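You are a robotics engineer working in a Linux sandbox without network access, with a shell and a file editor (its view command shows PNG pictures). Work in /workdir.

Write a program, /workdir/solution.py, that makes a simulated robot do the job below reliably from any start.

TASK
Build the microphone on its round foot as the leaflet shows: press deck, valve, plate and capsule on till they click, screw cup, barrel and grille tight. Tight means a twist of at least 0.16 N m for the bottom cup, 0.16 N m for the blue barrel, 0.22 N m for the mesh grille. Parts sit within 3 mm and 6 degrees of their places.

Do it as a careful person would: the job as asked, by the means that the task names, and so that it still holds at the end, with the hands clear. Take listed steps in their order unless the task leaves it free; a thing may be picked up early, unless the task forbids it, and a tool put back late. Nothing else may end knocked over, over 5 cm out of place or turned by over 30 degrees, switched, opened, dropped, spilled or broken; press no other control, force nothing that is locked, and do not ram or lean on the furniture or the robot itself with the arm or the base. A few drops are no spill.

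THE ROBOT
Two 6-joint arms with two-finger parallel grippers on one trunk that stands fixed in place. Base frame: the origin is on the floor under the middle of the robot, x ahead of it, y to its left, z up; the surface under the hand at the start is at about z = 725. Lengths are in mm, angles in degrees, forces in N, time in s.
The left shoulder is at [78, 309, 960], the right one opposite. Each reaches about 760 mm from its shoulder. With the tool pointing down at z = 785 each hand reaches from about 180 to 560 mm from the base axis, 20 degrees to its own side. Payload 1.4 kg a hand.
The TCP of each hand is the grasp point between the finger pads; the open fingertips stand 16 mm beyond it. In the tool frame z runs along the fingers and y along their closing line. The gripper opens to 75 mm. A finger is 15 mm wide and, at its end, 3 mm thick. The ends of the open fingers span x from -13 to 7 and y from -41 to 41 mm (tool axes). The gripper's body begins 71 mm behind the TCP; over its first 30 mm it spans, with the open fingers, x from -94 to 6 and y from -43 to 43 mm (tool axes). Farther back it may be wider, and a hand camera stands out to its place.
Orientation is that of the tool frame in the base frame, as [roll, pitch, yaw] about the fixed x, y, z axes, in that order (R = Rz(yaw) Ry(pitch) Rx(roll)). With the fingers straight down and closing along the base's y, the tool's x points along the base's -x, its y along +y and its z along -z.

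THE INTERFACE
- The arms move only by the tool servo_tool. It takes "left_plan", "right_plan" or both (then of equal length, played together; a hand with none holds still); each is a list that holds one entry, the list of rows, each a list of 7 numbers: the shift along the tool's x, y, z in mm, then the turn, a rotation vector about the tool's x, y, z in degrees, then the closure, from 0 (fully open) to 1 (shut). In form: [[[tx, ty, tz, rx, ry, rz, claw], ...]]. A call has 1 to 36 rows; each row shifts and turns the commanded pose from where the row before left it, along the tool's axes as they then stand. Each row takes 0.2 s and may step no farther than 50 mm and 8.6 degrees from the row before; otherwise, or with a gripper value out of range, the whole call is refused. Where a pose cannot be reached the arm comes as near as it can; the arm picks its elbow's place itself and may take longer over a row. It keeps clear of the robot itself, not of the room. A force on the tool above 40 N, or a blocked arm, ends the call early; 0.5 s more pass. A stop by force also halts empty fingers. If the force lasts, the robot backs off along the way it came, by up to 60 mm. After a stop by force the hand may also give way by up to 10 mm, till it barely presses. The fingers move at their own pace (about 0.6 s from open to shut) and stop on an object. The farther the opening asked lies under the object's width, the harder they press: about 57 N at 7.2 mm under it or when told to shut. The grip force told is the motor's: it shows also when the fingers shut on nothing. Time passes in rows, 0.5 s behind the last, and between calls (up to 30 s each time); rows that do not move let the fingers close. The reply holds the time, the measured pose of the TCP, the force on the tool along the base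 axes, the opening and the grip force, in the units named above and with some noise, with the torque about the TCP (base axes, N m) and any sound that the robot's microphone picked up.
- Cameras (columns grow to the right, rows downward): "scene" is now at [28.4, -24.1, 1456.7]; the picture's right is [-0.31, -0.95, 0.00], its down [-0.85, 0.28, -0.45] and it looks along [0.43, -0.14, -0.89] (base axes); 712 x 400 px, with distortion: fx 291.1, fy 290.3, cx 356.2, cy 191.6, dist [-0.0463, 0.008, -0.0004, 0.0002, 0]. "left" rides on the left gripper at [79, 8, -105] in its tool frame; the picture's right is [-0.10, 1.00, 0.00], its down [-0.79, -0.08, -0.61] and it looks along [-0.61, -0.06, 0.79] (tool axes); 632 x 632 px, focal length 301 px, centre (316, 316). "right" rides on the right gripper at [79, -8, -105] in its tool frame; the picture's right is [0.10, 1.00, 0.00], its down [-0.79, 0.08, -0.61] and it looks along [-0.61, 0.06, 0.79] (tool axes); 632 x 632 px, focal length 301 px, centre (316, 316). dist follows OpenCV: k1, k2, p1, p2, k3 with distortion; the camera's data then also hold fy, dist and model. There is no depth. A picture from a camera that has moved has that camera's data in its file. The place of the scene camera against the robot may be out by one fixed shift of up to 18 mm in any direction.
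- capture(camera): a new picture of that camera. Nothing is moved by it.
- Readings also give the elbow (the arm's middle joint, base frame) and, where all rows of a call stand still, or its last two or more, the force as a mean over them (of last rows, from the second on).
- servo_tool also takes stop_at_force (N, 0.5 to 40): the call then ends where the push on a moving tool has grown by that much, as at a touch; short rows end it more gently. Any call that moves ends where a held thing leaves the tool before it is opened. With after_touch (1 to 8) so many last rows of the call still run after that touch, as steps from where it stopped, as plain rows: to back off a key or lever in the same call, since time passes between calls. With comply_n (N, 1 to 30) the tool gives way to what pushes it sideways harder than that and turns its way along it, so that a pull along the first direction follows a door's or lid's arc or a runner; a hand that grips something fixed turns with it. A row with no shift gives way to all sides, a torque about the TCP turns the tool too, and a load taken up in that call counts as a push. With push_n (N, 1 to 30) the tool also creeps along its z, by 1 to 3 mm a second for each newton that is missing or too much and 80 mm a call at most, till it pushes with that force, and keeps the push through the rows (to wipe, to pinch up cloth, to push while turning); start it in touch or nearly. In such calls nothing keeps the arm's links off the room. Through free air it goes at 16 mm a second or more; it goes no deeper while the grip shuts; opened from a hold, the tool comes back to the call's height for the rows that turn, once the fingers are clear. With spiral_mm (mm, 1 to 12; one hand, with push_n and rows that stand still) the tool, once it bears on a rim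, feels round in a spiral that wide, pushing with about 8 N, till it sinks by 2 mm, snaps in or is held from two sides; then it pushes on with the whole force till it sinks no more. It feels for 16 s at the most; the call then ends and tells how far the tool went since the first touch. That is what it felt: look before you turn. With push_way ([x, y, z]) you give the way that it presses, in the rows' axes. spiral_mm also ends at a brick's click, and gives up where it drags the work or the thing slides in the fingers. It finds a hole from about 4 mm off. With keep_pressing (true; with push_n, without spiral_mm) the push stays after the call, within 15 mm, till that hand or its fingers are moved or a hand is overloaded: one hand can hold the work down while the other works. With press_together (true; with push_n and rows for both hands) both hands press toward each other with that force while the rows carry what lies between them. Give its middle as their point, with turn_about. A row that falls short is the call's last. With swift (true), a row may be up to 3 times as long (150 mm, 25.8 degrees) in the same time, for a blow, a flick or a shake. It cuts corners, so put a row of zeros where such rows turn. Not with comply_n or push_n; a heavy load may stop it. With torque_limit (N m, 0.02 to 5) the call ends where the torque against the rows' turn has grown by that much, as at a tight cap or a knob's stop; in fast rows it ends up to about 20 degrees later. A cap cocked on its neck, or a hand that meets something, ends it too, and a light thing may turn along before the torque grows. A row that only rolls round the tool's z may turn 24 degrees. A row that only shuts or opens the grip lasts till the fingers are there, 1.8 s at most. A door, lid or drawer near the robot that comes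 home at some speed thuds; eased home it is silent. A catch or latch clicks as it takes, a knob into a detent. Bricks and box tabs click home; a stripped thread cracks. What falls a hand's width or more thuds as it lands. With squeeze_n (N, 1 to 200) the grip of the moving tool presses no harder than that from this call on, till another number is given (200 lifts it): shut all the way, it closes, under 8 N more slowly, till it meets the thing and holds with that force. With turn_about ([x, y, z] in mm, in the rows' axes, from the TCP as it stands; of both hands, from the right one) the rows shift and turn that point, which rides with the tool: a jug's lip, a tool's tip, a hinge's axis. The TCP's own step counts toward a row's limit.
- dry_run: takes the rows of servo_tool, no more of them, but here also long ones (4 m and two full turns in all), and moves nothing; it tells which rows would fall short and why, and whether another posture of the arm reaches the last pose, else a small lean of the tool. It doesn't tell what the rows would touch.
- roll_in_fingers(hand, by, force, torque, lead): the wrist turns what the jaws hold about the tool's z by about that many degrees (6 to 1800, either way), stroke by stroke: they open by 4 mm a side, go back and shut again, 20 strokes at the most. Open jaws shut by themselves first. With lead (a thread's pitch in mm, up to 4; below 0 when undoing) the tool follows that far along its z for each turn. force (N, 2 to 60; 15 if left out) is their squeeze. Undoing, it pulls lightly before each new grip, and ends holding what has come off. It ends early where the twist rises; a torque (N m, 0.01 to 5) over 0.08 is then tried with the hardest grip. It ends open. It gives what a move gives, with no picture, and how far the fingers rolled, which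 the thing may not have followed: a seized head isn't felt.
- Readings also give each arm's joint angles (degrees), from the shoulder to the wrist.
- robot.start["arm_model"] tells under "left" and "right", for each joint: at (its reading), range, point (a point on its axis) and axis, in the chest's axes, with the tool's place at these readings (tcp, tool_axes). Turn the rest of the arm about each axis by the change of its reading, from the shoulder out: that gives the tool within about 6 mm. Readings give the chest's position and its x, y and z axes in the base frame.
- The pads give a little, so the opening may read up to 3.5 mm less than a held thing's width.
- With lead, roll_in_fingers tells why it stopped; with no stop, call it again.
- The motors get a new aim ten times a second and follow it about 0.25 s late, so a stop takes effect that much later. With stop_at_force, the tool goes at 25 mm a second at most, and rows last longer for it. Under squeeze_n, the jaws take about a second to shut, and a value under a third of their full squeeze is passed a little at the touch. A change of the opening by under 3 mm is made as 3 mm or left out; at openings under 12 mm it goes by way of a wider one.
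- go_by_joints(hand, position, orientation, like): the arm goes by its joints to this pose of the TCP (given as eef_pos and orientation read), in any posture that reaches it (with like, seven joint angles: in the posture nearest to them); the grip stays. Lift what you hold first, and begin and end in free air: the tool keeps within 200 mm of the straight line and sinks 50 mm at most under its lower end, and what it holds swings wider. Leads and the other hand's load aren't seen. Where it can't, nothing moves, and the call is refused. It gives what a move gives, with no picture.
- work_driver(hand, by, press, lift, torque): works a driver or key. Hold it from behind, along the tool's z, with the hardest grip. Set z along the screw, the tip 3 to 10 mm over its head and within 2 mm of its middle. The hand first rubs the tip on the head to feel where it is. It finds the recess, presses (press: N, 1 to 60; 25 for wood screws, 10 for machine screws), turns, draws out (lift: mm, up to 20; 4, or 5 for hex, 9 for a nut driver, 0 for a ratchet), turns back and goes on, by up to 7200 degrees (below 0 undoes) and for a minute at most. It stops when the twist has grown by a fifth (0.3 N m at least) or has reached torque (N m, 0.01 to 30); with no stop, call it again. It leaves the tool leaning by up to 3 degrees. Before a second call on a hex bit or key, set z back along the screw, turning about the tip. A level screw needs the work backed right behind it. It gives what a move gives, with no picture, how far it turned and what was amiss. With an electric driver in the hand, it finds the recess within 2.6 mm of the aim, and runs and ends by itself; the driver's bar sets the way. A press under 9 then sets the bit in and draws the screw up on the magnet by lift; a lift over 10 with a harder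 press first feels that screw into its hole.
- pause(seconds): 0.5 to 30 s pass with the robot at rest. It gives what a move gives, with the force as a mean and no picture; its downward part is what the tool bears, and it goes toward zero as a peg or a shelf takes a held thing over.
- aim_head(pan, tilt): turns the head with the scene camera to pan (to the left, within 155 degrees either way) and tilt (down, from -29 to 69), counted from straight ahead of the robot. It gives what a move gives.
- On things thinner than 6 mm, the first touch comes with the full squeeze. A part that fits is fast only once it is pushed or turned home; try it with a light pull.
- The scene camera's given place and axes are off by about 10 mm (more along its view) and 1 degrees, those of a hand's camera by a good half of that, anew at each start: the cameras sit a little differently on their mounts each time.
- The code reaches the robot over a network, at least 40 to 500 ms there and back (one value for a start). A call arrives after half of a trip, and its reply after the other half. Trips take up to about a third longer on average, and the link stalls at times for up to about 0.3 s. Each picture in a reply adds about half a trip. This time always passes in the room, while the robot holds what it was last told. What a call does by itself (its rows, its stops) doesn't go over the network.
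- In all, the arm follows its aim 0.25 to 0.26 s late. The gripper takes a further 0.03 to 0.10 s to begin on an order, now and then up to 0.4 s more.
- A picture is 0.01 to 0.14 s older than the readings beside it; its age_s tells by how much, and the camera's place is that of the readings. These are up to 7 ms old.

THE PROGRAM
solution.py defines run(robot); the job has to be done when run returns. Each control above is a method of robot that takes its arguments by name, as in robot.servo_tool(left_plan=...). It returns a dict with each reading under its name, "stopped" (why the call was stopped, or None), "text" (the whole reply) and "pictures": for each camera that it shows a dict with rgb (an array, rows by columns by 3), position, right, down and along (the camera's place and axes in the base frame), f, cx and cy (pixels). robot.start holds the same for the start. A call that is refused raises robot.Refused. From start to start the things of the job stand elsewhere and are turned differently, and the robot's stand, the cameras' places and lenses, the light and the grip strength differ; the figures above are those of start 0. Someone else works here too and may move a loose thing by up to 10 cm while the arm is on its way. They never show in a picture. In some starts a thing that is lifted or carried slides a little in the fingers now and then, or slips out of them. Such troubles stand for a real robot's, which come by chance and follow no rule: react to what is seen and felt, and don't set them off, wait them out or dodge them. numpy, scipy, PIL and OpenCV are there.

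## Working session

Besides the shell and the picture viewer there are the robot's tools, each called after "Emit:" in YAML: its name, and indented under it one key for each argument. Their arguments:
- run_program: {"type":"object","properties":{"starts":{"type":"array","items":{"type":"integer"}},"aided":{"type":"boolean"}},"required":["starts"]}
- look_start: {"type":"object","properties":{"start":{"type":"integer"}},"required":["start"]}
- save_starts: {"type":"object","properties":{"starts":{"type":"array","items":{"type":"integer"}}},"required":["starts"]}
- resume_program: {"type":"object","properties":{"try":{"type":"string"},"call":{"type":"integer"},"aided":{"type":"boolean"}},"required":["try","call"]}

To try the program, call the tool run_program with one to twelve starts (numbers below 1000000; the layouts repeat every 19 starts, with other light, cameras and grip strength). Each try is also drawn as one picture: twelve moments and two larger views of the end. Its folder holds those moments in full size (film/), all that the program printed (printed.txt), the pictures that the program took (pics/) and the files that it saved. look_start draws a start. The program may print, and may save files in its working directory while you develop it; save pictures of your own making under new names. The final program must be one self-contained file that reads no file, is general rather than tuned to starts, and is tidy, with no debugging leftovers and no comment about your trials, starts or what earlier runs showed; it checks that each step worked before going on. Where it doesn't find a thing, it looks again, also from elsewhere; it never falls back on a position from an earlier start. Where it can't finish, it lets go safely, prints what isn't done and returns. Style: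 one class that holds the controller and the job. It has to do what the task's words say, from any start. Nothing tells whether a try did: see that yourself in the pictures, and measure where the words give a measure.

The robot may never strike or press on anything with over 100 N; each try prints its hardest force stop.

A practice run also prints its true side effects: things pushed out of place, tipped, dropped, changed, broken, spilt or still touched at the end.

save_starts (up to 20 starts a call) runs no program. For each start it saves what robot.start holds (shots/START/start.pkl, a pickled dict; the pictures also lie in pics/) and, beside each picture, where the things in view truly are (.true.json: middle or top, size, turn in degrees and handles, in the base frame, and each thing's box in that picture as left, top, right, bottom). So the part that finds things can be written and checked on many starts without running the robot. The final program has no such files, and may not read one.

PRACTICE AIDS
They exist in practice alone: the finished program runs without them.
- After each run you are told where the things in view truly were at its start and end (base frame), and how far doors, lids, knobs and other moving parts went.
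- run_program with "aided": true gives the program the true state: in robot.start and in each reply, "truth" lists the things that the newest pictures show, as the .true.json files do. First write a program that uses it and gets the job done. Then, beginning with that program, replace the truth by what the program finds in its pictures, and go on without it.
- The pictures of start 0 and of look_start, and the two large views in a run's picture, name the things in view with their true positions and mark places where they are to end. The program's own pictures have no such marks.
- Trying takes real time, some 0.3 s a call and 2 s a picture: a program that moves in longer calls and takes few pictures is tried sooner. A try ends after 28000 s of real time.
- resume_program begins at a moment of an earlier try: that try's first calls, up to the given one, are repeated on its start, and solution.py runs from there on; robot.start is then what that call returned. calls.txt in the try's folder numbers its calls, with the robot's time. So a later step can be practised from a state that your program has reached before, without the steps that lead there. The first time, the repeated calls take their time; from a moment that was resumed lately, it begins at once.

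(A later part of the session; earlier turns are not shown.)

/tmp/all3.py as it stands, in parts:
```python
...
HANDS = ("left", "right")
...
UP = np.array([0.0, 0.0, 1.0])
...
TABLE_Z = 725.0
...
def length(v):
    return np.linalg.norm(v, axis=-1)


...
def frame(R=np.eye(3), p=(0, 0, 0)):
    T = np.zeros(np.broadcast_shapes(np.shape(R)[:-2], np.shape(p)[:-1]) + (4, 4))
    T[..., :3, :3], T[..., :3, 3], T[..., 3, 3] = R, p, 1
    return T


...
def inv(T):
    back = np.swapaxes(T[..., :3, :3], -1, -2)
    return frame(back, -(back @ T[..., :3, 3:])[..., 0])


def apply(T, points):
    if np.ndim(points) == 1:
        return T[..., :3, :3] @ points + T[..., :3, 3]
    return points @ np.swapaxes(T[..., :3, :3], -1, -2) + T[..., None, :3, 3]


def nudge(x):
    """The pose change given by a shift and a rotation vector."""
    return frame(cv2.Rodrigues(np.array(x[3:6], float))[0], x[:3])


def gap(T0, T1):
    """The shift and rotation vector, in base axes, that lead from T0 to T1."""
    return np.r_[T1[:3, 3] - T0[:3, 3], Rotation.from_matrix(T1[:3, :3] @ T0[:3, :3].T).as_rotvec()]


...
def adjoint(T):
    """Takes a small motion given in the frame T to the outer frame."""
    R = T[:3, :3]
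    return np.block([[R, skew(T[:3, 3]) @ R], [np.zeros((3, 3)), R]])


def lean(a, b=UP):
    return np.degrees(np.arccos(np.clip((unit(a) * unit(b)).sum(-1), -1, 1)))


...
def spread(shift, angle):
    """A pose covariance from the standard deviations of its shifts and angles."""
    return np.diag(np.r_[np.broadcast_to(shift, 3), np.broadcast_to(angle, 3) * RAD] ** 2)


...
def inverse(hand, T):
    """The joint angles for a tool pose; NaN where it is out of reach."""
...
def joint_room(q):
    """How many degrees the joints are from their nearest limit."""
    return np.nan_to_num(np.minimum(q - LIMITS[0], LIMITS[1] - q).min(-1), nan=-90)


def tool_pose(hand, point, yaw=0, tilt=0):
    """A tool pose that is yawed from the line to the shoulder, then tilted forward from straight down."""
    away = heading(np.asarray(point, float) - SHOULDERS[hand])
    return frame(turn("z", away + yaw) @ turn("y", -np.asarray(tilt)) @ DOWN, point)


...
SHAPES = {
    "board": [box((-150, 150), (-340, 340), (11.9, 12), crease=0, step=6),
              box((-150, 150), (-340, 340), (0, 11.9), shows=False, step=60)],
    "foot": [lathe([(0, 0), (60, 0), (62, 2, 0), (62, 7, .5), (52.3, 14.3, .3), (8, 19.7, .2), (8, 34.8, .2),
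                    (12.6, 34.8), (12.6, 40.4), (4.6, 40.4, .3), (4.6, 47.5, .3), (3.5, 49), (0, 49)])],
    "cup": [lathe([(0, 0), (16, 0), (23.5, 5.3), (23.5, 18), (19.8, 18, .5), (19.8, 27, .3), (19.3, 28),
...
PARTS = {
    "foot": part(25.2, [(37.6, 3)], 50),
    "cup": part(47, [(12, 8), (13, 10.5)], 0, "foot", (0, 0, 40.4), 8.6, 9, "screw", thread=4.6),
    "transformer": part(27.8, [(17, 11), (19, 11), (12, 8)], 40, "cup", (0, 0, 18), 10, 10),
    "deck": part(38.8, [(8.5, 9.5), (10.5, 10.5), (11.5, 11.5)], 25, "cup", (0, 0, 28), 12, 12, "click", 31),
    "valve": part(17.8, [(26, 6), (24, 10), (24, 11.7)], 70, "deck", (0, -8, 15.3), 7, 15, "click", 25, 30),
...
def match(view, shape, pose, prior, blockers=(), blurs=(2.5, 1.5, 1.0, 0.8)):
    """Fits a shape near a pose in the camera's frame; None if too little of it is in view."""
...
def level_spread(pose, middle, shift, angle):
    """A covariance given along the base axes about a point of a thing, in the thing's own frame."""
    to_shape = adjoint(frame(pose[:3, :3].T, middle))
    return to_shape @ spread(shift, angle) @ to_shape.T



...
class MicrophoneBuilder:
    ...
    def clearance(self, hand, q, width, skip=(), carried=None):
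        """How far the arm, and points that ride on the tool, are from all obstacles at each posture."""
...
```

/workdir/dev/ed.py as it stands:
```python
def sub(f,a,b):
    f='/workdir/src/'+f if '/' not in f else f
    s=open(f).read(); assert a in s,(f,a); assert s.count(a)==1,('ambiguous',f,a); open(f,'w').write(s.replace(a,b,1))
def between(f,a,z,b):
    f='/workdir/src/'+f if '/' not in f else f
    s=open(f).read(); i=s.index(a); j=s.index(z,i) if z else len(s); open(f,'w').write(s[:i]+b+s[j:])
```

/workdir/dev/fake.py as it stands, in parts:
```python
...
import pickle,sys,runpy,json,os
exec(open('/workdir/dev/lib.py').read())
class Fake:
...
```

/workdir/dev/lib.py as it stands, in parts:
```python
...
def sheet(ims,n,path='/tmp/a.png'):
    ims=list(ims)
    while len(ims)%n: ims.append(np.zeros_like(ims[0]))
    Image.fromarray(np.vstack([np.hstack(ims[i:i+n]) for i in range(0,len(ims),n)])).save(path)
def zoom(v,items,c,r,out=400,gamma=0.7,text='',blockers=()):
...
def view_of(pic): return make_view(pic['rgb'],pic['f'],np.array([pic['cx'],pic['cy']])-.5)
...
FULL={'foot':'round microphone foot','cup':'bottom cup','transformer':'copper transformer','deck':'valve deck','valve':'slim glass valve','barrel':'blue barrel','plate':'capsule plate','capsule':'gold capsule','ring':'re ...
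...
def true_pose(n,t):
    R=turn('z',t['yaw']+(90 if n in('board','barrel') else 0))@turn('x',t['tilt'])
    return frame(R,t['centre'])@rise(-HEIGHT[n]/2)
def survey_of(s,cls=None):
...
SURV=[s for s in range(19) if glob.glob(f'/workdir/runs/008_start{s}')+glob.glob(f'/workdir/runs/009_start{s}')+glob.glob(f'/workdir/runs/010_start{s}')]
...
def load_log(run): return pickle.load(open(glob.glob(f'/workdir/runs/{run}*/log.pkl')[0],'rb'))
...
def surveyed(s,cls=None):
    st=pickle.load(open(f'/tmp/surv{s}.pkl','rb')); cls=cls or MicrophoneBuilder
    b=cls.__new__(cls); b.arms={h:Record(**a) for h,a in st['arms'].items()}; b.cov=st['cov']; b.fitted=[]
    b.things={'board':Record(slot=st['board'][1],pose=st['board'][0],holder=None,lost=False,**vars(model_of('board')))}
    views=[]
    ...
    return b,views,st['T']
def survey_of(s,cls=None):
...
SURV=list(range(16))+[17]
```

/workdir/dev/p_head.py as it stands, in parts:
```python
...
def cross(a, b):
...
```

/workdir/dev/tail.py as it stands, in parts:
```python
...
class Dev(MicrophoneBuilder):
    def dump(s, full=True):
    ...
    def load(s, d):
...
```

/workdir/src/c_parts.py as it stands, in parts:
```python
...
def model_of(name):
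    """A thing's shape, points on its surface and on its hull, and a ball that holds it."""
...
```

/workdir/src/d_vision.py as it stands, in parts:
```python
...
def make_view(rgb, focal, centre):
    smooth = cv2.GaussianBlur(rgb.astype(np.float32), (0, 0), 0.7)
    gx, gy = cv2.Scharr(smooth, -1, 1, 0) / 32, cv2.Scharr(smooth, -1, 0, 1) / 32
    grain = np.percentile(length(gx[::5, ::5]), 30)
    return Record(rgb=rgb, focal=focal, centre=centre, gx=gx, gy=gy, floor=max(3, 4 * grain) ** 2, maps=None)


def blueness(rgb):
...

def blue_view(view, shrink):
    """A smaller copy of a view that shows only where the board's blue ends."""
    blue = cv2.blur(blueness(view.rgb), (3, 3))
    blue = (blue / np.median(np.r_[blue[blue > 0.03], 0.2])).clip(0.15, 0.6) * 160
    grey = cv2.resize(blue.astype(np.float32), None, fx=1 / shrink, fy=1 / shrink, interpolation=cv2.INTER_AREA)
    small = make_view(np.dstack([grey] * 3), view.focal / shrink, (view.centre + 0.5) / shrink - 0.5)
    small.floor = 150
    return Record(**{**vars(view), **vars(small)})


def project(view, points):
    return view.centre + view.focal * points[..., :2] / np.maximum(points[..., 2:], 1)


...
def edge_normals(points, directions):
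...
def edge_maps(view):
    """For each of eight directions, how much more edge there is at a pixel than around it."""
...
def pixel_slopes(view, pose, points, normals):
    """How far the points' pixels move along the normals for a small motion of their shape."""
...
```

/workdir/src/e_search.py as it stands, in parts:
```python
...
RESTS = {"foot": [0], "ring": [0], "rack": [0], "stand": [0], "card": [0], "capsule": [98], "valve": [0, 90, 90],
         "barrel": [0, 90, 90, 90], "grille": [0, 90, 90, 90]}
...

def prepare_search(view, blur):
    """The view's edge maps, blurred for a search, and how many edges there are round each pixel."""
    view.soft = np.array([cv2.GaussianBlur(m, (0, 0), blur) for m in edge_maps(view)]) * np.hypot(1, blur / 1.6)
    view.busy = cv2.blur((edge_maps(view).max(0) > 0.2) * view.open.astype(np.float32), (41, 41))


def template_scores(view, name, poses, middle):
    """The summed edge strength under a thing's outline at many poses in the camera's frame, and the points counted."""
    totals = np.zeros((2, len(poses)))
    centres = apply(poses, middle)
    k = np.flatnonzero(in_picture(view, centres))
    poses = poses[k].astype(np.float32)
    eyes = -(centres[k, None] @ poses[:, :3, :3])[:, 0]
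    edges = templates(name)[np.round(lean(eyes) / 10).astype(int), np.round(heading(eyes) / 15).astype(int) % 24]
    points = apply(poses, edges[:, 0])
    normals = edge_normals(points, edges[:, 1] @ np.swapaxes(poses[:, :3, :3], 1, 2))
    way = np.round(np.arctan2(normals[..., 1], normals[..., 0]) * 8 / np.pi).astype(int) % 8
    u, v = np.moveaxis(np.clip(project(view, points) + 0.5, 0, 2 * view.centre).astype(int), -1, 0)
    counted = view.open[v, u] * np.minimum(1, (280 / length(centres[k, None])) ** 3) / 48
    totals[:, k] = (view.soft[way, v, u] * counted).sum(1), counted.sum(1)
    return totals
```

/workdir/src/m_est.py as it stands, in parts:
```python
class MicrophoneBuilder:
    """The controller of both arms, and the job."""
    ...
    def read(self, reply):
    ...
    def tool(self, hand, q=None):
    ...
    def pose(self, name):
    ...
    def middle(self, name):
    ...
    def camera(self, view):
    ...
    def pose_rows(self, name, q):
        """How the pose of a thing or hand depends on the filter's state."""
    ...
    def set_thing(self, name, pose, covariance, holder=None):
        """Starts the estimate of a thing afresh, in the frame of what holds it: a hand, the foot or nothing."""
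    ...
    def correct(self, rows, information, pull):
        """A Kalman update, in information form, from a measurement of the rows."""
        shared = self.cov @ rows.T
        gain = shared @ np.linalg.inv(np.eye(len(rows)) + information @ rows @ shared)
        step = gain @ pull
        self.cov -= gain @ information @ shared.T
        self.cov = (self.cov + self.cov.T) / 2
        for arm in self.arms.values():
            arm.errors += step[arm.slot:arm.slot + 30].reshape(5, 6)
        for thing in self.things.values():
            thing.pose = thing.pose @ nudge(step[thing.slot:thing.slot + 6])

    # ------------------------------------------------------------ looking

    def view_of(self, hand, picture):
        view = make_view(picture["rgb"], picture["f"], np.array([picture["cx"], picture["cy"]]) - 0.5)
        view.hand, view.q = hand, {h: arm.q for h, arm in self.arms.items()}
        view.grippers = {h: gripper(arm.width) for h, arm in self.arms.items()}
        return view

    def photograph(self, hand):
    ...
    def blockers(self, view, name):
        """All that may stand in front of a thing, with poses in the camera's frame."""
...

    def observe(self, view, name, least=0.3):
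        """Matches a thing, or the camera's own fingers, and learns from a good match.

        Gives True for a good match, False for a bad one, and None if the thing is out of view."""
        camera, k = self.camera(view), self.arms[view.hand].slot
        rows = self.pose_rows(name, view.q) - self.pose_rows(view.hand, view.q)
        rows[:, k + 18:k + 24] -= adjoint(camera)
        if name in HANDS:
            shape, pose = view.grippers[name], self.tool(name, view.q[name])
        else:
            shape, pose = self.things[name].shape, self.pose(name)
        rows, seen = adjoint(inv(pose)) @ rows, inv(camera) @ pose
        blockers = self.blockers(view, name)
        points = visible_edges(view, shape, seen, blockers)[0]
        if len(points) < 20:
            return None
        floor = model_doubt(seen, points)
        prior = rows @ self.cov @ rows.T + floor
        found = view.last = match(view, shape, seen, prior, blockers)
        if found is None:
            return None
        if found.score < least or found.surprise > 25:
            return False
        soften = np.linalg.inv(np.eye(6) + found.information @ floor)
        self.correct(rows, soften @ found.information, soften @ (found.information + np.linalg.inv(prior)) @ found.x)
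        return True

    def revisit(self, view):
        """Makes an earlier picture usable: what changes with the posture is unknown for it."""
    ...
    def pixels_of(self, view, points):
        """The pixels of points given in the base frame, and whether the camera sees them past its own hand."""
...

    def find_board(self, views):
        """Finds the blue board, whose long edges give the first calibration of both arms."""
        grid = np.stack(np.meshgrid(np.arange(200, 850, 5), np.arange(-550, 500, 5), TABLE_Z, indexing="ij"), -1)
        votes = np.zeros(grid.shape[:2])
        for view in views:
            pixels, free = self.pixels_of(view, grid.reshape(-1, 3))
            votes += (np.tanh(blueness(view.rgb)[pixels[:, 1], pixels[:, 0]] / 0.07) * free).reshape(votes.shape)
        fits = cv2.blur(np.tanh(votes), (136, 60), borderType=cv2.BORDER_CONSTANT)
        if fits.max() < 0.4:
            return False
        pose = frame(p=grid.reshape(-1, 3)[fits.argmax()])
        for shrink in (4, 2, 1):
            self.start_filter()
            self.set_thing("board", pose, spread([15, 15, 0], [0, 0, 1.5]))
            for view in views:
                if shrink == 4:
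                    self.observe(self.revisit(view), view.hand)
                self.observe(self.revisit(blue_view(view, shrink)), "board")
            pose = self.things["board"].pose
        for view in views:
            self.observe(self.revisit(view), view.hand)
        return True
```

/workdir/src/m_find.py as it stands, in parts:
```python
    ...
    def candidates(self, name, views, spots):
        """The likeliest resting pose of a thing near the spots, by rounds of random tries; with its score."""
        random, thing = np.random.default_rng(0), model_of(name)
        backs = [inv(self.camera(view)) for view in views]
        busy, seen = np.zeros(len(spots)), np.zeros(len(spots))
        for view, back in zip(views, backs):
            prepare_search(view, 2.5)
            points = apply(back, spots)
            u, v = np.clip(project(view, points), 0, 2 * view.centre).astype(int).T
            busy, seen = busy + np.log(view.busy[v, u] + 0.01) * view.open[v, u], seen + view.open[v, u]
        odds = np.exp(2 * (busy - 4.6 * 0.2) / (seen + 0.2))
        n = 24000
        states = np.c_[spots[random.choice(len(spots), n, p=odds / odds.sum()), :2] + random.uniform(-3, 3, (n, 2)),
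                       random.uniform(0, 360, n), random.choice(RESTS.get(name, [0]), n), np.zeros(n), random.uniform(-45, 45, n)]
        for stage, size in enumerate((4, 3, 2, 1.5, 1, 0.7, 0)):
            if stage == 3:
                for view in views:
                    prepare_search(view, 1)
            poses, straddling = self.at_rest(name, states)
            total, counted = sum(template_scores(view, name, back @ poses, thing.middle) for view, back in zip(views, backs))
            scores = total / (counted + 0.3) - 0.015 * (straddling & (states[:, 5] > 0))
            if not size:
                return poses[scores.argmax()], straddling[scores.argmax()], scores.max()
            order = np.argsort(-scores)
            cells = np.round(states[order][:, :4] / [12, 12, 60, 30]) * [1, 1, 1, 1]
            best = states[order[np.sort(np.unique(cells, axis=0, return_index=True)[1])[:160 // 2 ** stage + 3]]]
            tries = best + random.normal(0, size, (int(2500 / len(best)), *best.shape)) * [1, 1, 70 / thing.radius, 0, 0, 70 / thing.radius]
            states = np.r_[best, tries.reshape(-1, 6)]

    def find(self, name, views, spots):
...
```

```bash
cd /workdir; cat > /tmp/e4.py <<'E'
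exec(open('/workdir/dev/ed.py').read())
between('e_search.py','def prepare_search','def template_scores','''def soft_edges(view, blur):
    """The view's edge maps, blurred for a search."""
    if blur not in view.soft:
        view.soft[blur] = np.array([cv2.GaussianBlur(m, (0, 0), blur) for m in edge_maps(view)], np.float16)
    return view.soft[blur]


''')
sub('d_vision.py','maps=None)','maps=None, soft={})')
sub('e_search.py','def template_scores(view, name, poses, middle):','def template_scores(view, name, poses, middle, blur):')
sub('e_search.py','(view.soft[way, v, u] * counted).sum(1)','(soft_edges(view, blur)[way, v, u] * counted).sum(1) * np.hypot(1, blur / 1.6)')
between('m_find.py','        busy, seen =','        states = np.c_','''        odds, n = np.ones(len(spots)), 2500
''')
between('m_find.py','            if stage == 3:','            poses, straddling =','')
sub('m_find.py','thing.middle) for view','thing.middle, 2.5 if stage < 3 else 1) for view')
sub('m_find.py','2500 / len(best)','700 / len(best)'); sub('m_find.py','160 // 2','60 // 2')
E
python /tmp/e4.py; cat > /tmp/d2.py <<'E'
exec(open('/workdir/dev/lib.py').read())
ORDER='foot ring deck transformer cup plate rack card windscreen grille barrel stand capsule valve'.split()
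for s in map(int,sys.argv[1:]):
    b,views,T=surveyed(s); t0=time.time(); B=b.pose('board'); off=B[:3,3]-true_pose('board',T['board'])[:3,3]
    out=[]; ims=[]; data={}
    for n in ORDER:
        c=T[n]['centre'] if n in T else T['card']['centre'] if n=='rack' else np.array(T['cup']['centre'])+[0,-75,0]
        r=6 if n!='stand' else 30
        spots=np.mgrid[-r:r+1:3,-r:r+1:3,0:1].reshape(3,-1).T+c+off
        RESTS[n]=[0] if n not in T or T[n]['tilt']<60 else [98 if n=='capsule' else 90]
        sc=b.find(n,views,spots); sc2=[]
        for v in sorted(views,key=lambda v:length(b.middle(n)-b.camera(v)[:3,3]))[:5]:
            r=b.observe(b.revisit(v),n)
            if r is not None: sc2.append((v.last.score,v))
        e=length(b.middle(n)-off-T[n]['centre']) if n in T else -1
        out.append(f"{n[:4]} {sc:.2f}"+(f" E{e:.0f}" if e>4 else '')+(f" T{lean(b.pose(n)[:3,2]):.0f}/{T[n]['tilt']}" if n in T and abs(lean(b.pose(n)[:3,2])-T[n]['tilt'])>6 else ''))
        v=max(sc2,key=lambda x:x[0])[1] if sc2 else views[0]; back=inv(b.camera(v)); p=apply(back,b.middle(n))
        ims.append(zoom(v,[(SHAPES[n],back@b.pose(n))],project(v,p),(b.things[n].radius+6)*v.focal/p[2],130,text=f'{s} {n[:5]}'))
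    print(s,'%.0fs'%(time.time()-t0),' | '.join(out),flush=True); pickle.dump(ims,open(f'/tmp/ims{s}.pkl','wb'))
    pickle.dump(({h:a.errors for h,a in b.arms.items()},{n:t.pose for n,t in b.things.items()}),open(f'/tmp/gt{s}.pkl','wb'))
E
export OMP_NUM_THREADS=1; python /tmp/d2.py 0 1 2 3 4 5 6 7 17 & python /tmp/d2.py 8 9 10 11 12 13 14 15; wait; python - <<'E'
exec(open('/workdir/dev/lib.py').read())
sheet(sum((pickle.load(open(f'/tmp/ims{s}.pkl','rb')) for s in (0,1,2,3,6,7,9,12,15,17)),[]),14)
E
```

```text
8 17s foot 0.21 | ring 0.22 | deck 0.18 | tran 0.30 | cup 0.16 | plat 0.29 | rack 0.15 | card 0.25 | wind 0.19 | gril 0.16 | barr 0.21 E4 | stan 0.32 | caps 0.26 | valv 0.09
0 19s foot 0.20 | ring 0.21 | deck 0.21 | tran 0.32 | cup 0.17 | plat 0.27 | rack 0.17 | card 0.19 | wind 0.17 | gril 0.13 | barr 0.20 | stan 0.12 | caps 0.24 | valv 0.11
9 13s foot 0.15 | ring 0.15 | deck 0.15 | tran 0.31 E5 | cup 0.15 E4 | plat 0.18 | rack 0.16 | card 0.29 E5 | wind 0.16 E6 | gril 0.09 | barr 0.16 E6 | stan 0.33 | caps 0.17 | valv 0.09 E4 T83/90
1 14s foot 0.17 | ring 0.23 | deck 0.18 | tran 0.27 | cup 0.20 | plat 0.23 | rack 0.15 | card 0.24 | wind 0.18 E5 | gril 0.08 E11 T122/102 | barr 0.15 E4 | stan 0.32 | caps 0.26 | valv 0.11
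10 15s foot 0.21 | ring 0.23 | deck 0.15 | tran 0.28 | cup 0.18 E4 | plat 0.24 | rack 0.15 | card 0.31 | wind 0.17 E5 | gril 0.15 | barr 0.15 E4 | stan 0.03 | caps 0.26 | valv 0.11
2 15s foot 0.19 | ring 0.24 | deck 0.20 | tran 0.31 | cup 0.18 | plat 0.26 | rack 0.14 | card 0.31 | wind 0.15 E4 | gril 0.12 E5 | barr 0.14 | stan 0.08 | caps 0.26 | valv 0.10 E5
11 12s foot 0.17 | ring 0.24 | deck 0.11 E5 | tran 0.28 E4 | cup 0.15 E4 | plat 0.26 | rack 0.16 | card 0.30 E5 | wind 0.15 | gril 0.14 | barr 0.17 E6 | stan 0.33 | caps 0.16 | valv 0.12
3 12s foot 0.13 E4 | ring 0.22 | deck 0.12 E8 | tran 0.16 E6 | cup 0.12 E6 | plat 0.14 E5 | rack 0.15 | card 0.28 E7 | wind 0.20 | gril 0.13 | barr 0.10 E9 | stan 0.31 | caps 0.22 | valv 0.10 E4
12 8s foot 0.22 | ring 0.24 E4 | deck 0.21 | tran 0.28 | cup 0.17 | plat 0.29 | rack 0.16 | card 0.29 | wind 0.18 E5 | gril 0.09 E4 | barr 0.19 E5 | stan 0.19 | caps 0.20 | valv 0.10
4 8s foot 0.17 | ring 0.23 | deck 0.20 | tran 0.28 | cup 0.21 | plat 0.22 | rack 0.16 | card 0.30 E4 | wind 0.21 E5 | gril 0.15 | barr 0.08 E7 | stan 0.05 | caps 0.26 | valv 0.08
13 7s foot 0.17 | ring 0.22 | deck 0.14 E5 | tran 0.30 E6 | cup 0.15 E6 | plat 0.29 | rack 0.16 | card 0.28 E7 | wind 0.17 | gril 0.11 | barr 0.20 E7 | stan 0.32 | caps 0.24 | valv 0.10 E5
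5 6s foot 0.19 | ring 0.20 | deck 0.20 | tran 0.30 | cup 0.17 | plat 0.25 | rack 0.15 | card 0.32 E4 | wind 0.18 | gril 0.10 | barr 0.21 E5 | stan 0.05 | caps 0.19 | valv 0.10 E4
14 6s foot 0.18 | ring 0.22 | deck 0.14 E4 | tran 0.29 E4 | cup 0.16 E4 | plat 0.24 | rack 0.17 | card 0.17 E5 | wind 0.16 E5 | gril 0.09 E18 | barr 0.23 E5 | stan 0.09 | caps 0.28 | valv 0.10 E5 T99/90
6 7s foot 0.21 | ring 0.24 | deck 0.19 E4 | tran 0.32 | cup 0.20 | plat 0.24 | rack 0.18 | card 0.32 E4 | wind 0.16 E7 | gril 0.16 | barr 0.19 E6 | stan 0.03 | caps 0.25 | valv 0.11 E7
15 6s foot 0.19 | ring 0.24 | deck 0.15 E4 | tran 0.27 E5 | cup 0.17 E5 | plat 0.27 | rack 0.17 | card 0.25 E6 | wind 0.32 | gril 0.11 | barr 0.21 E7 | stan 0.12 | caps 0.21 | valv 0.12 E4
7 6s foot 0.22 | ring 0.23 | deck 0.19 | tran 0.31 | cup 0.17 E4 | plat 0.22 | rack 0.14 | card 0.30 E4 | wind 0.31 E5 | gril 0.11 | barr 0.13 E4 | stan 0.11 | caps 0.24 | valv 0.12
17 6s foot 0.08 | ring 0.10 E27 | deck 0.11 | tran 0.22 E5 | cup 0.12 E5 | plat 0.15 E5 | rack 0.12 | card 0.19 E6 | wind 0.23 E33 | gril 0.09 E12 T104/90 | barr 0.18 E5 | stan 0.22 | caps 0.05 E17 | valv 0.07 E5
```

View /tmp/a.png

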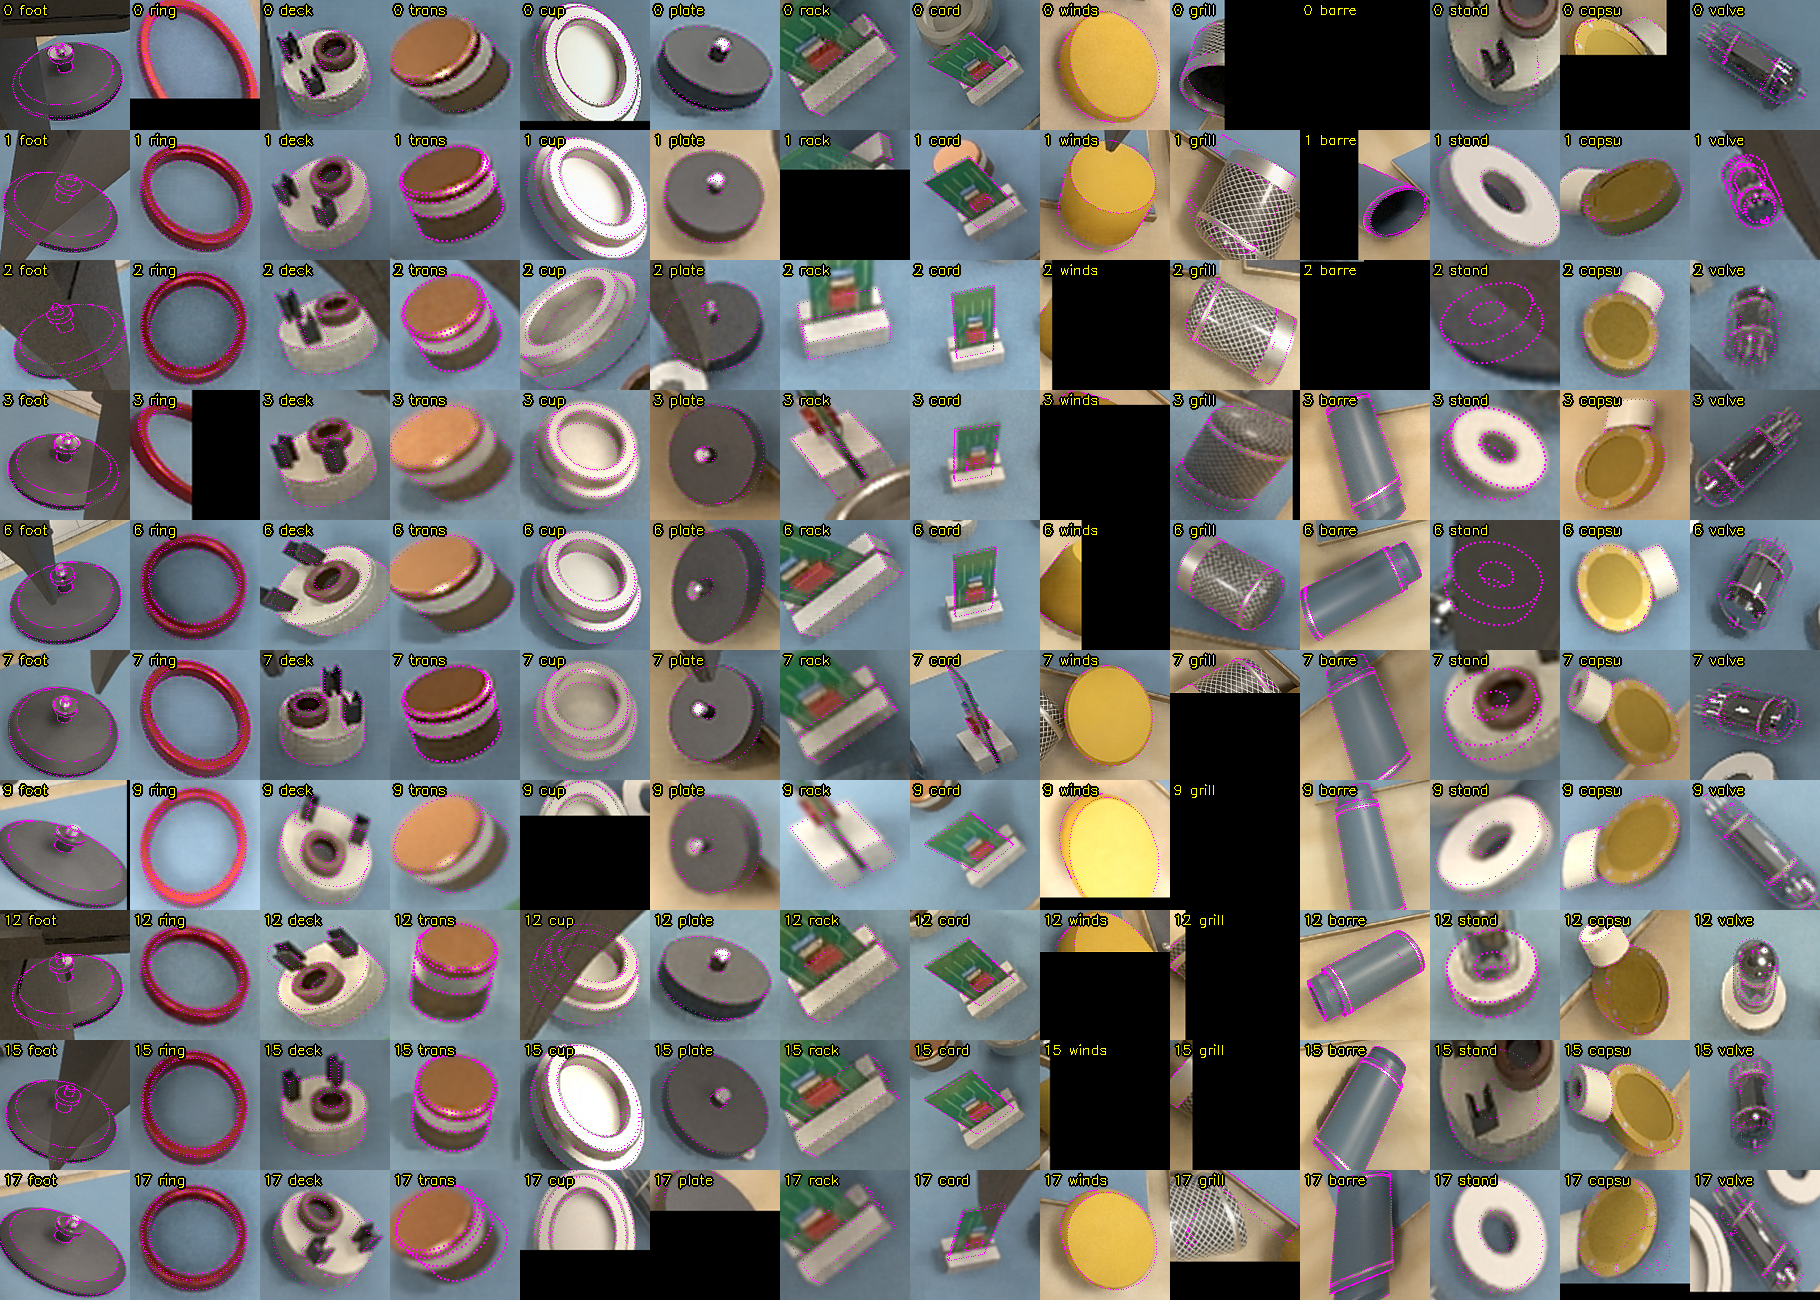

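```bash
cd /workdir; cat > /tmp/v7.py <<'E'
exec(open('/workdir/dev/lib.py').read())
b,views,T=surveyed(17); print(b.pose('board'),T['board'])
ims=[]
for v in views:
    ims.append(zoom(v,[(SHAPES['board'],inv(b.camera(v))@b.pose('board')),(v.grippers[v.hand],inv(b.camera(v))@b.tool(v.hand,v.q[v.hand]))],v.centre,316,470,1))
sheet(ims,4)
P={n:[] for n in PARTS}
for s in SURV:
    T=pickle.load(open(f'/tmp/surv{s}.pkl','rb'))['T']
    for n in PARTS: P[n].append(np.array(T[n]['centre'])-[0,T['board']['centre'][1]*0,0])
for n in PARTS: print(n,np.min(P[n],0),np.max(P[n],0))
E
python /tmp/v7.py
```

```text
[[  1.    -0.01   0.   519.97]
 [  0.01   1.     0.   -45.97]
 [  0.     0.     1.   725.  ]
 [  0.     0.     0.     1.  ]] {'name': 'microphone parts board', 'centre': [520.0, -30.0, 737.0], 'size': [680.0, 300.0, 24.0], 'yaw': -90.0, 'tilt': 0, 'foot_top_z': [725.0, 749.0]}
foot [490. -99. 761.] [635.  57. 761.]
cup [408.  96. 751.] [621. 227. 751.]
transformer [432.  57. 748.] [628. 210. 748.]
deck [428.  75. 752.] [577. 244. 752.]
valve [399.  58. 746.] [586. 209. 761.]
card [409. 198. 767.] [461. 248. 767.]
barrel [226. 157. 748.] [387. 323. 760.]
plate [ 324. -167.  736.] [485.  78. 749.]
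capsule [ 320. -178.  733.] [539.  31. 745.]
ring [ 491. -331.  741.] [ 607. -217.  741.]
grille [ 308. -340.  748.] [ 452. -186.  770.]
windscreen [ 306. -353.  752.] [ 460. -204.  764.]
```

View /tmp/a.png

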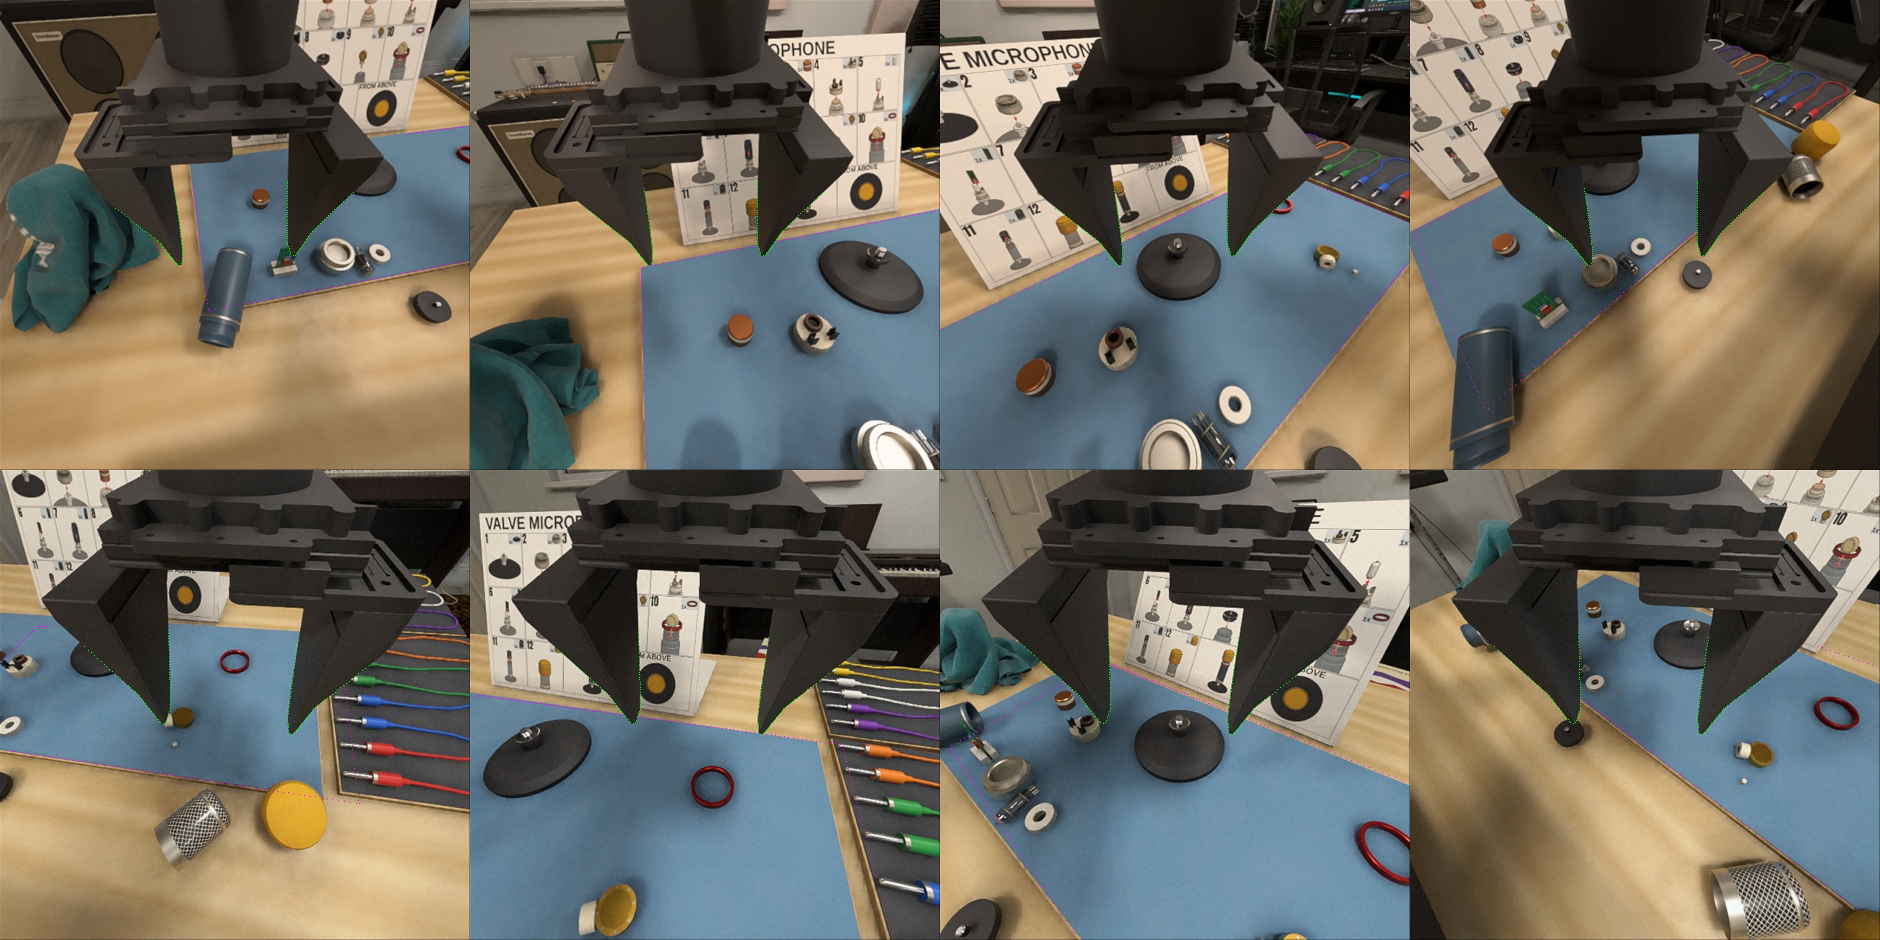

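```bash
cd /workdir; cat > /tmp/c1.py <<'E'
exec(open('/workdir/dev/lib.py').read())
def from_run(run):
    L=load_log(run)
    class R: start=L[0][2]
    b=MicrophoneBuilder(R); views=[]; T={}
    for n,k,o,st in L:
        for t in o.get('truth',[]): T[t['name']]=t
        if n=='capture': views.append(b.view_of(k['camera'],o['pictures'][k['camera']]))
        else: b.read(o)
        if len(views)==8: break
    return b,views,{n:T[f] for n,f in FULL.items() if f in T}
def check(b,views,T):
    off=b.pose('board')@inv(true_pose('board',T['board'])); E={h:[] for h in HANDS}
    for n in ('foot','transformer','ring'):
        P=off@true_pose(n,T[n]); m=model_of(n)
        for v in views:
            seen=inv(b.camera(v))@P
            if length(apply(seen,m.middle))>350 or not b.pixels_of(v,apply(P,m.middle)[None])[1][0]: continue
            f=match(v,m.shape,seen,level_spread(P,m.middle,[12,12,.1],.1),b.blockers(v,n))
            if f and f.score>.4: E[v.hand].append(length(f.x[:2]))
    return ' '.join(f'{h[0]} {np.median(E[h]):.1f}/{np.max(E[h]):.1f}' if E[h] else 'none' for h in HANDS)+f' off {gap(true_pose("board",T["board"]),b.pose("board"))[:2]}'
for s in sys.argv[1:]:
    b,views,T=from_run(s) if '_' in s else survey_of(int(s)); t=time.time(); b.find_board(views); print(s,'%.0fs'%(time.time()-t),check(b,views,T),flush=True)
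E
cat > /tmp/e5.py <<'E'
exec(open('/workdir/dev/ed.py').read())
sub('m_est.py','for shrink in (4, 2, 1):','for shrink in (8, 8, 4, 2, 1):'); sub('m_est.py','if shrink == 4:','if shrink == 8:')
E
python /tmp/e5.py; export OMP_NUM_THREADS=1; python /tmp/c1.py 0 1 2 3 4 5 6 7 17 014_start12 & python /tmp/c1.py 8 9 10 11 12 13 14 15 014_start6 014_start0; wait
```

```text
0 2s l 1.7/3.2 r 2.7/2.8 off [ 2.39 -8.3 ]
8 2s l 4.0/4.6 r 3.1/4.7 off [ 1.89 -3.83]
1 2s l 6.0/8.5 r 28.0/28.0 off [ 3.18 -7.79]
9 2s l 3.4/4.7 r 4.9/9.6 off [ 2.73 -0.72]
2 2s l 3.5/4.5 r 1.8/4.5 off [2.73 1.65]
10 2s l 2.8/3.5 none off [ 3.4  -2.18]
11 2s l 3.2/6.0 r 2.6/2.6 off [ 0.95 -9.14]
3 2s l 3.6/6.9 r 2.8/3.0 off [ 3.19 -5.38]
12 2s l 0.4/2.3 r 3.4/3.7 off [ 4.09 -6.66]
4 2s l 3.3/5.3 r 2.5/2.7 off [ 2.66 -1.3 ]
13 2s l 6.3/13.1 r 3.3/5.1 off [ 1.47 -5.21]
5 2s l 3.4/4.7 r 2.2/2.5 off [ 3.58 -1.1 ]
14 2s l 3.0/6.5 r 2.4/2.8 off [ 0.63 -8.19]
6 2s l 2.5/4.5 r 2.7/3.2 off [ -0.16 -11.85]
15 2s l 3.3/8.9 r 1.9/2.7 off [ 2.39 -1.31]
7 2s l 3.5/4.5 r 2.2/2.5 off [  0.43 -10.68]
014_start6 2s l 2.9/5.3 r 2.6/3.3 off [ -0.47 -11.81]
17 2s l 4.1/7.6 r 1.1/4.7 off [  0.5  -15.67]
014_start0 3s l 1.6/3.0 r 2.6/2.8 off [ 3.21 -7.95]
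014_start12 3s l 0.5/2.4 r 3.3/3.7 off [ 4.64 -7.01]
```

```bash
cd /workdir; cat > /tmp/e6.py <<'E'
exec(open('/workdir/dev/ed.py').read())
between('d_vision.py','def blue_view','def project','')
between('m_est.py','        step = gain @ pull\n','    # ------------------------------------------------------------ looking','''        self.cov -= gain @ information @ shared.T
        self.cov = (self.cov + self.cov.T) / 2
        self.shift_state(gain @ pull)
        return gain @ pull

    def shift_state(self, step):
        for arm in self.arms.values():
            arm.errors += step[arm.slot:arm.slot + 30].reshape(5, 6)
        for thing in self.things.values():
            thing.pose = thing.pose @ nudge(step[thing.slot:thing.slot + 6])

''')
between('m_est.py','    def observe(','        blockers = self.blockers(view, name)','''    def as_seen(self, view, name):
        """A thing's pose in the camera's frame, and how that depends on the filter's state."""
        camera, k = self.camera(view), self.arms[view.hand].slot
        rows = self.pose_rows(name, view.q) - self.pose_rows(view.hand, view.q)
        rows[:, k + 18:k + 24] -= adjoint(camera)
        pose = self.tool(name, view.q[name]) if name in HANDS else self.pose(name)
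        return inv(camera) @ pose, adjoint(inv(pose)) @ rows

    def observe(self, view, name, least=0.3):
        """Matches a thing, or the camera's own fingers, and learns from a good match.

        Gives True for a good match, False for a bad one, and None if the thing is out of view."""
        seen, rows = self.as_seen(view, name)
        shape = view.grippers[name] if name in HANDS else self.things[name].shape
''')
between('m_est.py','    def find_board(',None,'''    def rim_offsets(self, view, reach):
        """How far out the blue ends at points of the board's rim, and how that depends on the filter's state."""
        points, directions = SHAPES["board"][0].edges[::4, :3], SHAPES["board"][0].edges[::4, 3:6]
        outward = np.cross(directions, UP)
        outward *= np.sign((outward * points).sum(1))[:, None]
        probes = points[:, None] + np.linspace(-reach, reach, 24)[:, None] * outward[:, None]
        pixels, free = self.pixels_of(view, apply(self.pose("board"), probes))
        offsets = (2 * view.blue[pixels[..., 1], pixels[..., 0]].mean(1) - 1) * reach
        seen, rows = self.as_seen(view, "board")
        slopes = pixel_slopes(view, seen, points, edge_normals(apply(seen, points), directions @ seen[:3, :3].T))
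        gain = (slopes[:, :3] * outward).sum(1)
        k = free.all(1) & (np.abs(gain) > 0.4)
        return offsets[k], slopes[k] / gain[k, None] @ rows

    def find_board(self, views):
        """Finds the blue board, whose rim gives the first calibration of both arms."""
        grid = np.stack(np.meshgrid(np.arange(200, 850, 5), np.arange(-550, 500, 5), TABLE_Z, indexing="ij"), -1)
        votes = np.zeros(grid.shape[:2])
        for view in views:
            self.observe(view, view.hand)
            blue = cv2.blur(blueness(view.rgb), (3, 3))
            view.blue = (blue / np.median(np.r_[blue[blue > 0.03], 0.2]) * 4 - 0.5).clip(0, 1)
            pixels, free = self.pixels_of(view, grid)
            votes += (2 * view.blue[pixels[..., 1], pixels[..., 0]] - 1) * free
        fits = cv2.blur(np.tanh(votes), (136, 60), borderType=cv2.BORDER_CONSTANT)
        if fits.max() < 0.4:
            return False
        self.set_thing("board", frame(p=grid.reshape(-1, 3)[fits.argmax()]), spread([15, 15, 0], [0, 0, 1.5]))
        prior, step = self.cov, np.zeros(len(self.cov))
        for reach in np.repeat([45, 25, 14, 8, 5], 3):
            offsets, rows = map(np.concatenate, zip(*(self.rim_offsets(view, reach) for view in views)))
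            weighted = rows.T * (1 - (offsets / reach) ** 2) ** 2 / ((0.3 * reach) ** 2 + offsets ** 2)
            self.shift_state(-step)
            self.cov = prior.copy()
            step = self.correct(np.eye(len(step)), weighted @ rows, weighted @ (offsets + rows @ step))
        return True
''')
E
python /tmp/e6.py; export OMP_NUM_THREADS=1; python /tmp/c1.py 0 1 2 3 4 5 6 7 17 014_start12 & python /tmp/c1.py 8 9 10 11 12 13 14 15 014_start6 014_start0; wait
```

```text
Traceback (most recent call last):
  File "/tmp/c1.py", line 23, in <module>
    b,views,T=from_run(s) if '_' in s else survey_of(int(s)); t=time.time(); b.find_board(views); print(s,'%.0fs'%(time.time()-t),check(b,views,T),flush=True)
                                                                             ~~~~~~~~~~~~^^^^^^^
  File "/tmp/all4.py", line 839, in find_board
    votes += (2 * view.blue[pixels[..., 1], pixels[..., 0]] - 1) * free
ValueError: operands could not be broadcast together with shapes (130,210) (130,210,1) (130,210) 
Traceback (most recent call last):
  File "/tmp/c1.py", line 23, in <module>
    b,views,T=from_run(s) if '_' in s else survey_of(int(s)); t=time.time(); b.find_board(views); print(s,'%.0fs'%(time.time()-t),check(b,views,T),flush=True)
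                                                                             ~~~~~~~~~~~~^^^^^^^
  File "/tmp/all3.py", line 839, in find_board
    votes += (2 * view.blue[pixels[..., 1], pixels[..., 0]] - 1) * free
ValueError: operands could not be broadcast together with shapes (130,210) (130,210,1) (130,210) 
```

```bash
cd /workdir; sed -i 's/np.arange(-550, 500, 5), TABLE_Z, indexing="ij"), -1)/np.arange(-550, 500, 5), TABLE_Z, indexing="ij"), -1)[:, :, 0]/' src/m_est.py; export OMP_NUM_THREADS=1; python /tmp/c1.py 0 1 2 3 4 5 6 7 17 014_start12 & python /tmp/c1.py 8 9 10 11 12 13 14 15 014_start6 014_start0; wait
```

```text
8 3s l 3.6/4.6 r 3.8/6.2 off [ 2.44 -3.12]
0 3s l 1.2/2.7 r 2.0/2.9 off [ 1.94 -7.38]
1 3s l 3.2/4.5 r 1.8/2.4 off [ 3.31 -5.26]
9 3s l 3.1/6.1 r 6.9/14.4 off [2.07 0.5 ]
2 3s l 2.8/4.0 r 2.3/4.8 off [2.64 2.58]
10 3s l 2.0/2.9 r 1.7/3.5 off [ 5.7  -2.55]
3 3s l 4.6/8.9 r 2.7/2.7 off [-0.23 -6.5 ]
11 3s l 1.5/2.8 r 1.8/2.0 off [ 1.96 -6.86]
4 3s l 0.5/3.1 r 2.5/2.9 off [3.78 0.74]
12 3s l 1.3/2.4 r 2.3/2.8 off [ 2.72 -6.19]
5 2s l 4.2/6.3 r 2.0/2.2 off [ 2.43 -0.51]
13 2s l 7.3/8.9 r 1.5/4.1 off [ 2.45 -1.29]
6 2s l 0.9/2.5 r 3.1/4.4 off [  0.5  -11.47]
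14 2s l 1.4/3.2 r 1.5/1.7 off [ 2.21 -6.32]
7 2s l 2.6/3.4 r 1.3/3.2 off [ 6.61 -6.  ]
15 2s l 2.8/4.3 r 1.1/1.7 off [ 4.86 -1.86]
014_start6 2s l 1.2/3.3 r 3.0/3.9 off [  0.54 -10.91]
17 3s l 1.5/2.4 r 1.0/2.9 off [  3.42 -13.93]
014_start0 2s l 1.5/2.5 r 1.9/2.9 off [ 2.58 -7.42]
014_start12 3s l 1.0/2.3 r 1.7/2.4 off [ 4.   -6.25]
```

```bash
cd /workdir; cat > /tmp/s1.py <<'E'
exec(open('/workdir/dev/lib.py').read())
b,views,T=surveyed(0)
for a in b.arms.values(): a.errors[:]=0
G=np.mgrid[230:671:40,-360:361:40,748:749].reshape(3,-1).T.astype(float)
pr=np.array([(0,0,0),(28,0,0),(-28,0,0),(0,28,0),(0,-28,0),(0,0,25)])
def cov(p):
    q=inverse('left',tool_pose('left',(p[0],p[1],p[3]),tilt=p[2]))
    if joint_room(q)<10 or b.clearance('left',q[None],75)[0]<29: return None
    v=views[0]; v.q={'left':q}
    f=b.pixels_of(v,G[:,None]+pr)[1].mean(1)**3; d=length(G-b.camera(v)[:3,3]); return (f*np.minimum(1,(280/d)**3)).reshape(12,19)
C={}
for x in range(250,600,30):
  for y in range(0,400,40):
    for t in (0,15):
      for z in (890,):
        c=cov((x,y,t,z))
        if c is not None: C[x,y,t,z]=c+c[:,::-1]
val=lambda c:-np.exp(-1.3*c).sum()
for n in (5,6):
    S=[]
    for it in range(4*n):
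        if len(S)==n: S.pop(0)
        cur=sum(C[k] for k in S); S.append(max(C,key=lambda k:val(cur+C[k])))
    print(S); print(np.round(sum(C[k] for k in S)[:,9:],1))
E
python /tmp/s1.py
```

```text
[(310, 200, 15, 890), (460, 160, 15, 890), (280, 240, 15, 890), (550, 200, 15, 890), (280, 320, 15, 890)]
[[0.8 1.5 1.8 2.  2.3 2.3 2.  1.6 1.3 1. ]
 [2.1 2.  1.9 2.1 2.9 3.  3.  2.3 2.  2. ]
 [1.9 1.9 2.2 2.8 2.9 3.  3.  3.  3.  2.3]
 [1.9 2.3 2.9 2.7 2.8 2.8 3.  3.  2.9 2.8]
 [2.7 2.8 2.6 2.9 2.9 2.8 2.3 2.6 2.5 2.2]
 [1.7 2.  2.6 3.  2.9 2.7 2.4 1.8 1.9 1.8]
 [1.8 2.3 3.2 3.5 3.2 2.3 2.4 2.1 1.9 1.5]
 [2.9 2.8 3.1 3.2 3.  2.8 2.7 2.5 2.1 1.2]
 [2.2 2.6 2.9 2.6 2.7 2.4 2.3 2.4 2.4 2. ]
 [1.7 2.3 2.3 2.5 2.3 2.1 2.1 2.  2.1 1.7]
 [1.8 1.8 1.6 1.9 1.7 1.3 1.8 1.7 1.7 1.5]
 [1.5 0.9 1.1 1.5 1.3 1.1 1.2 1.2 1.2 1.1]]
[(310, 200, 15, 890), (520, 200, 15, 890), (250, 240, 15, 890), (550, 200, 15, 890), (280, 320, 15, 890), (400, 160, 15, 890)]
[[1.6 1.6 1.8 2.  2.3 2.3 2.  2.  2.  1.6]
 [2.  2.2 2.4 2.1 2.9 3.  3.  2.3 2.  2. ]
 [2.7 2.9 3.1 3.4 3.2 3.  3.  3.  3.  2.2]
 [3.1 3.  3.3 3.4 3.7 3.4 3.  2.9 2.8 2.6]
 [2.  2.4 2.9 3.4 3.5 3.5 3.2 2.6 2.4 2.1]
 [1.4 1.7 3.5 3.5 3.3 2.8 2.7 2.6 2.9 1.8]
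 [1.8 2.9 4.1 4.3 4.  3.2 2.8 2.7 2.3 1.5]
 [3.1 3.5 3.5 3.7 3.7 3.5 3.3 3.2 2.8 1.9]
 [3.5 3.5 3.4 3.2 2.9 2.9 2.9 3.1 3.2 2.9]
 [3.3 3.2 3.  3.2 2.8 2.2 2.8 2.7 2.7 2.3]
 [2.6 2.3 2.  2.5 2.3 2.1 2.4 2.2 2.2 2. ]
 [1.4 1.1 1.6 2.1 1.8 1.7 1.8 1.5 1.6 1.5]]
```

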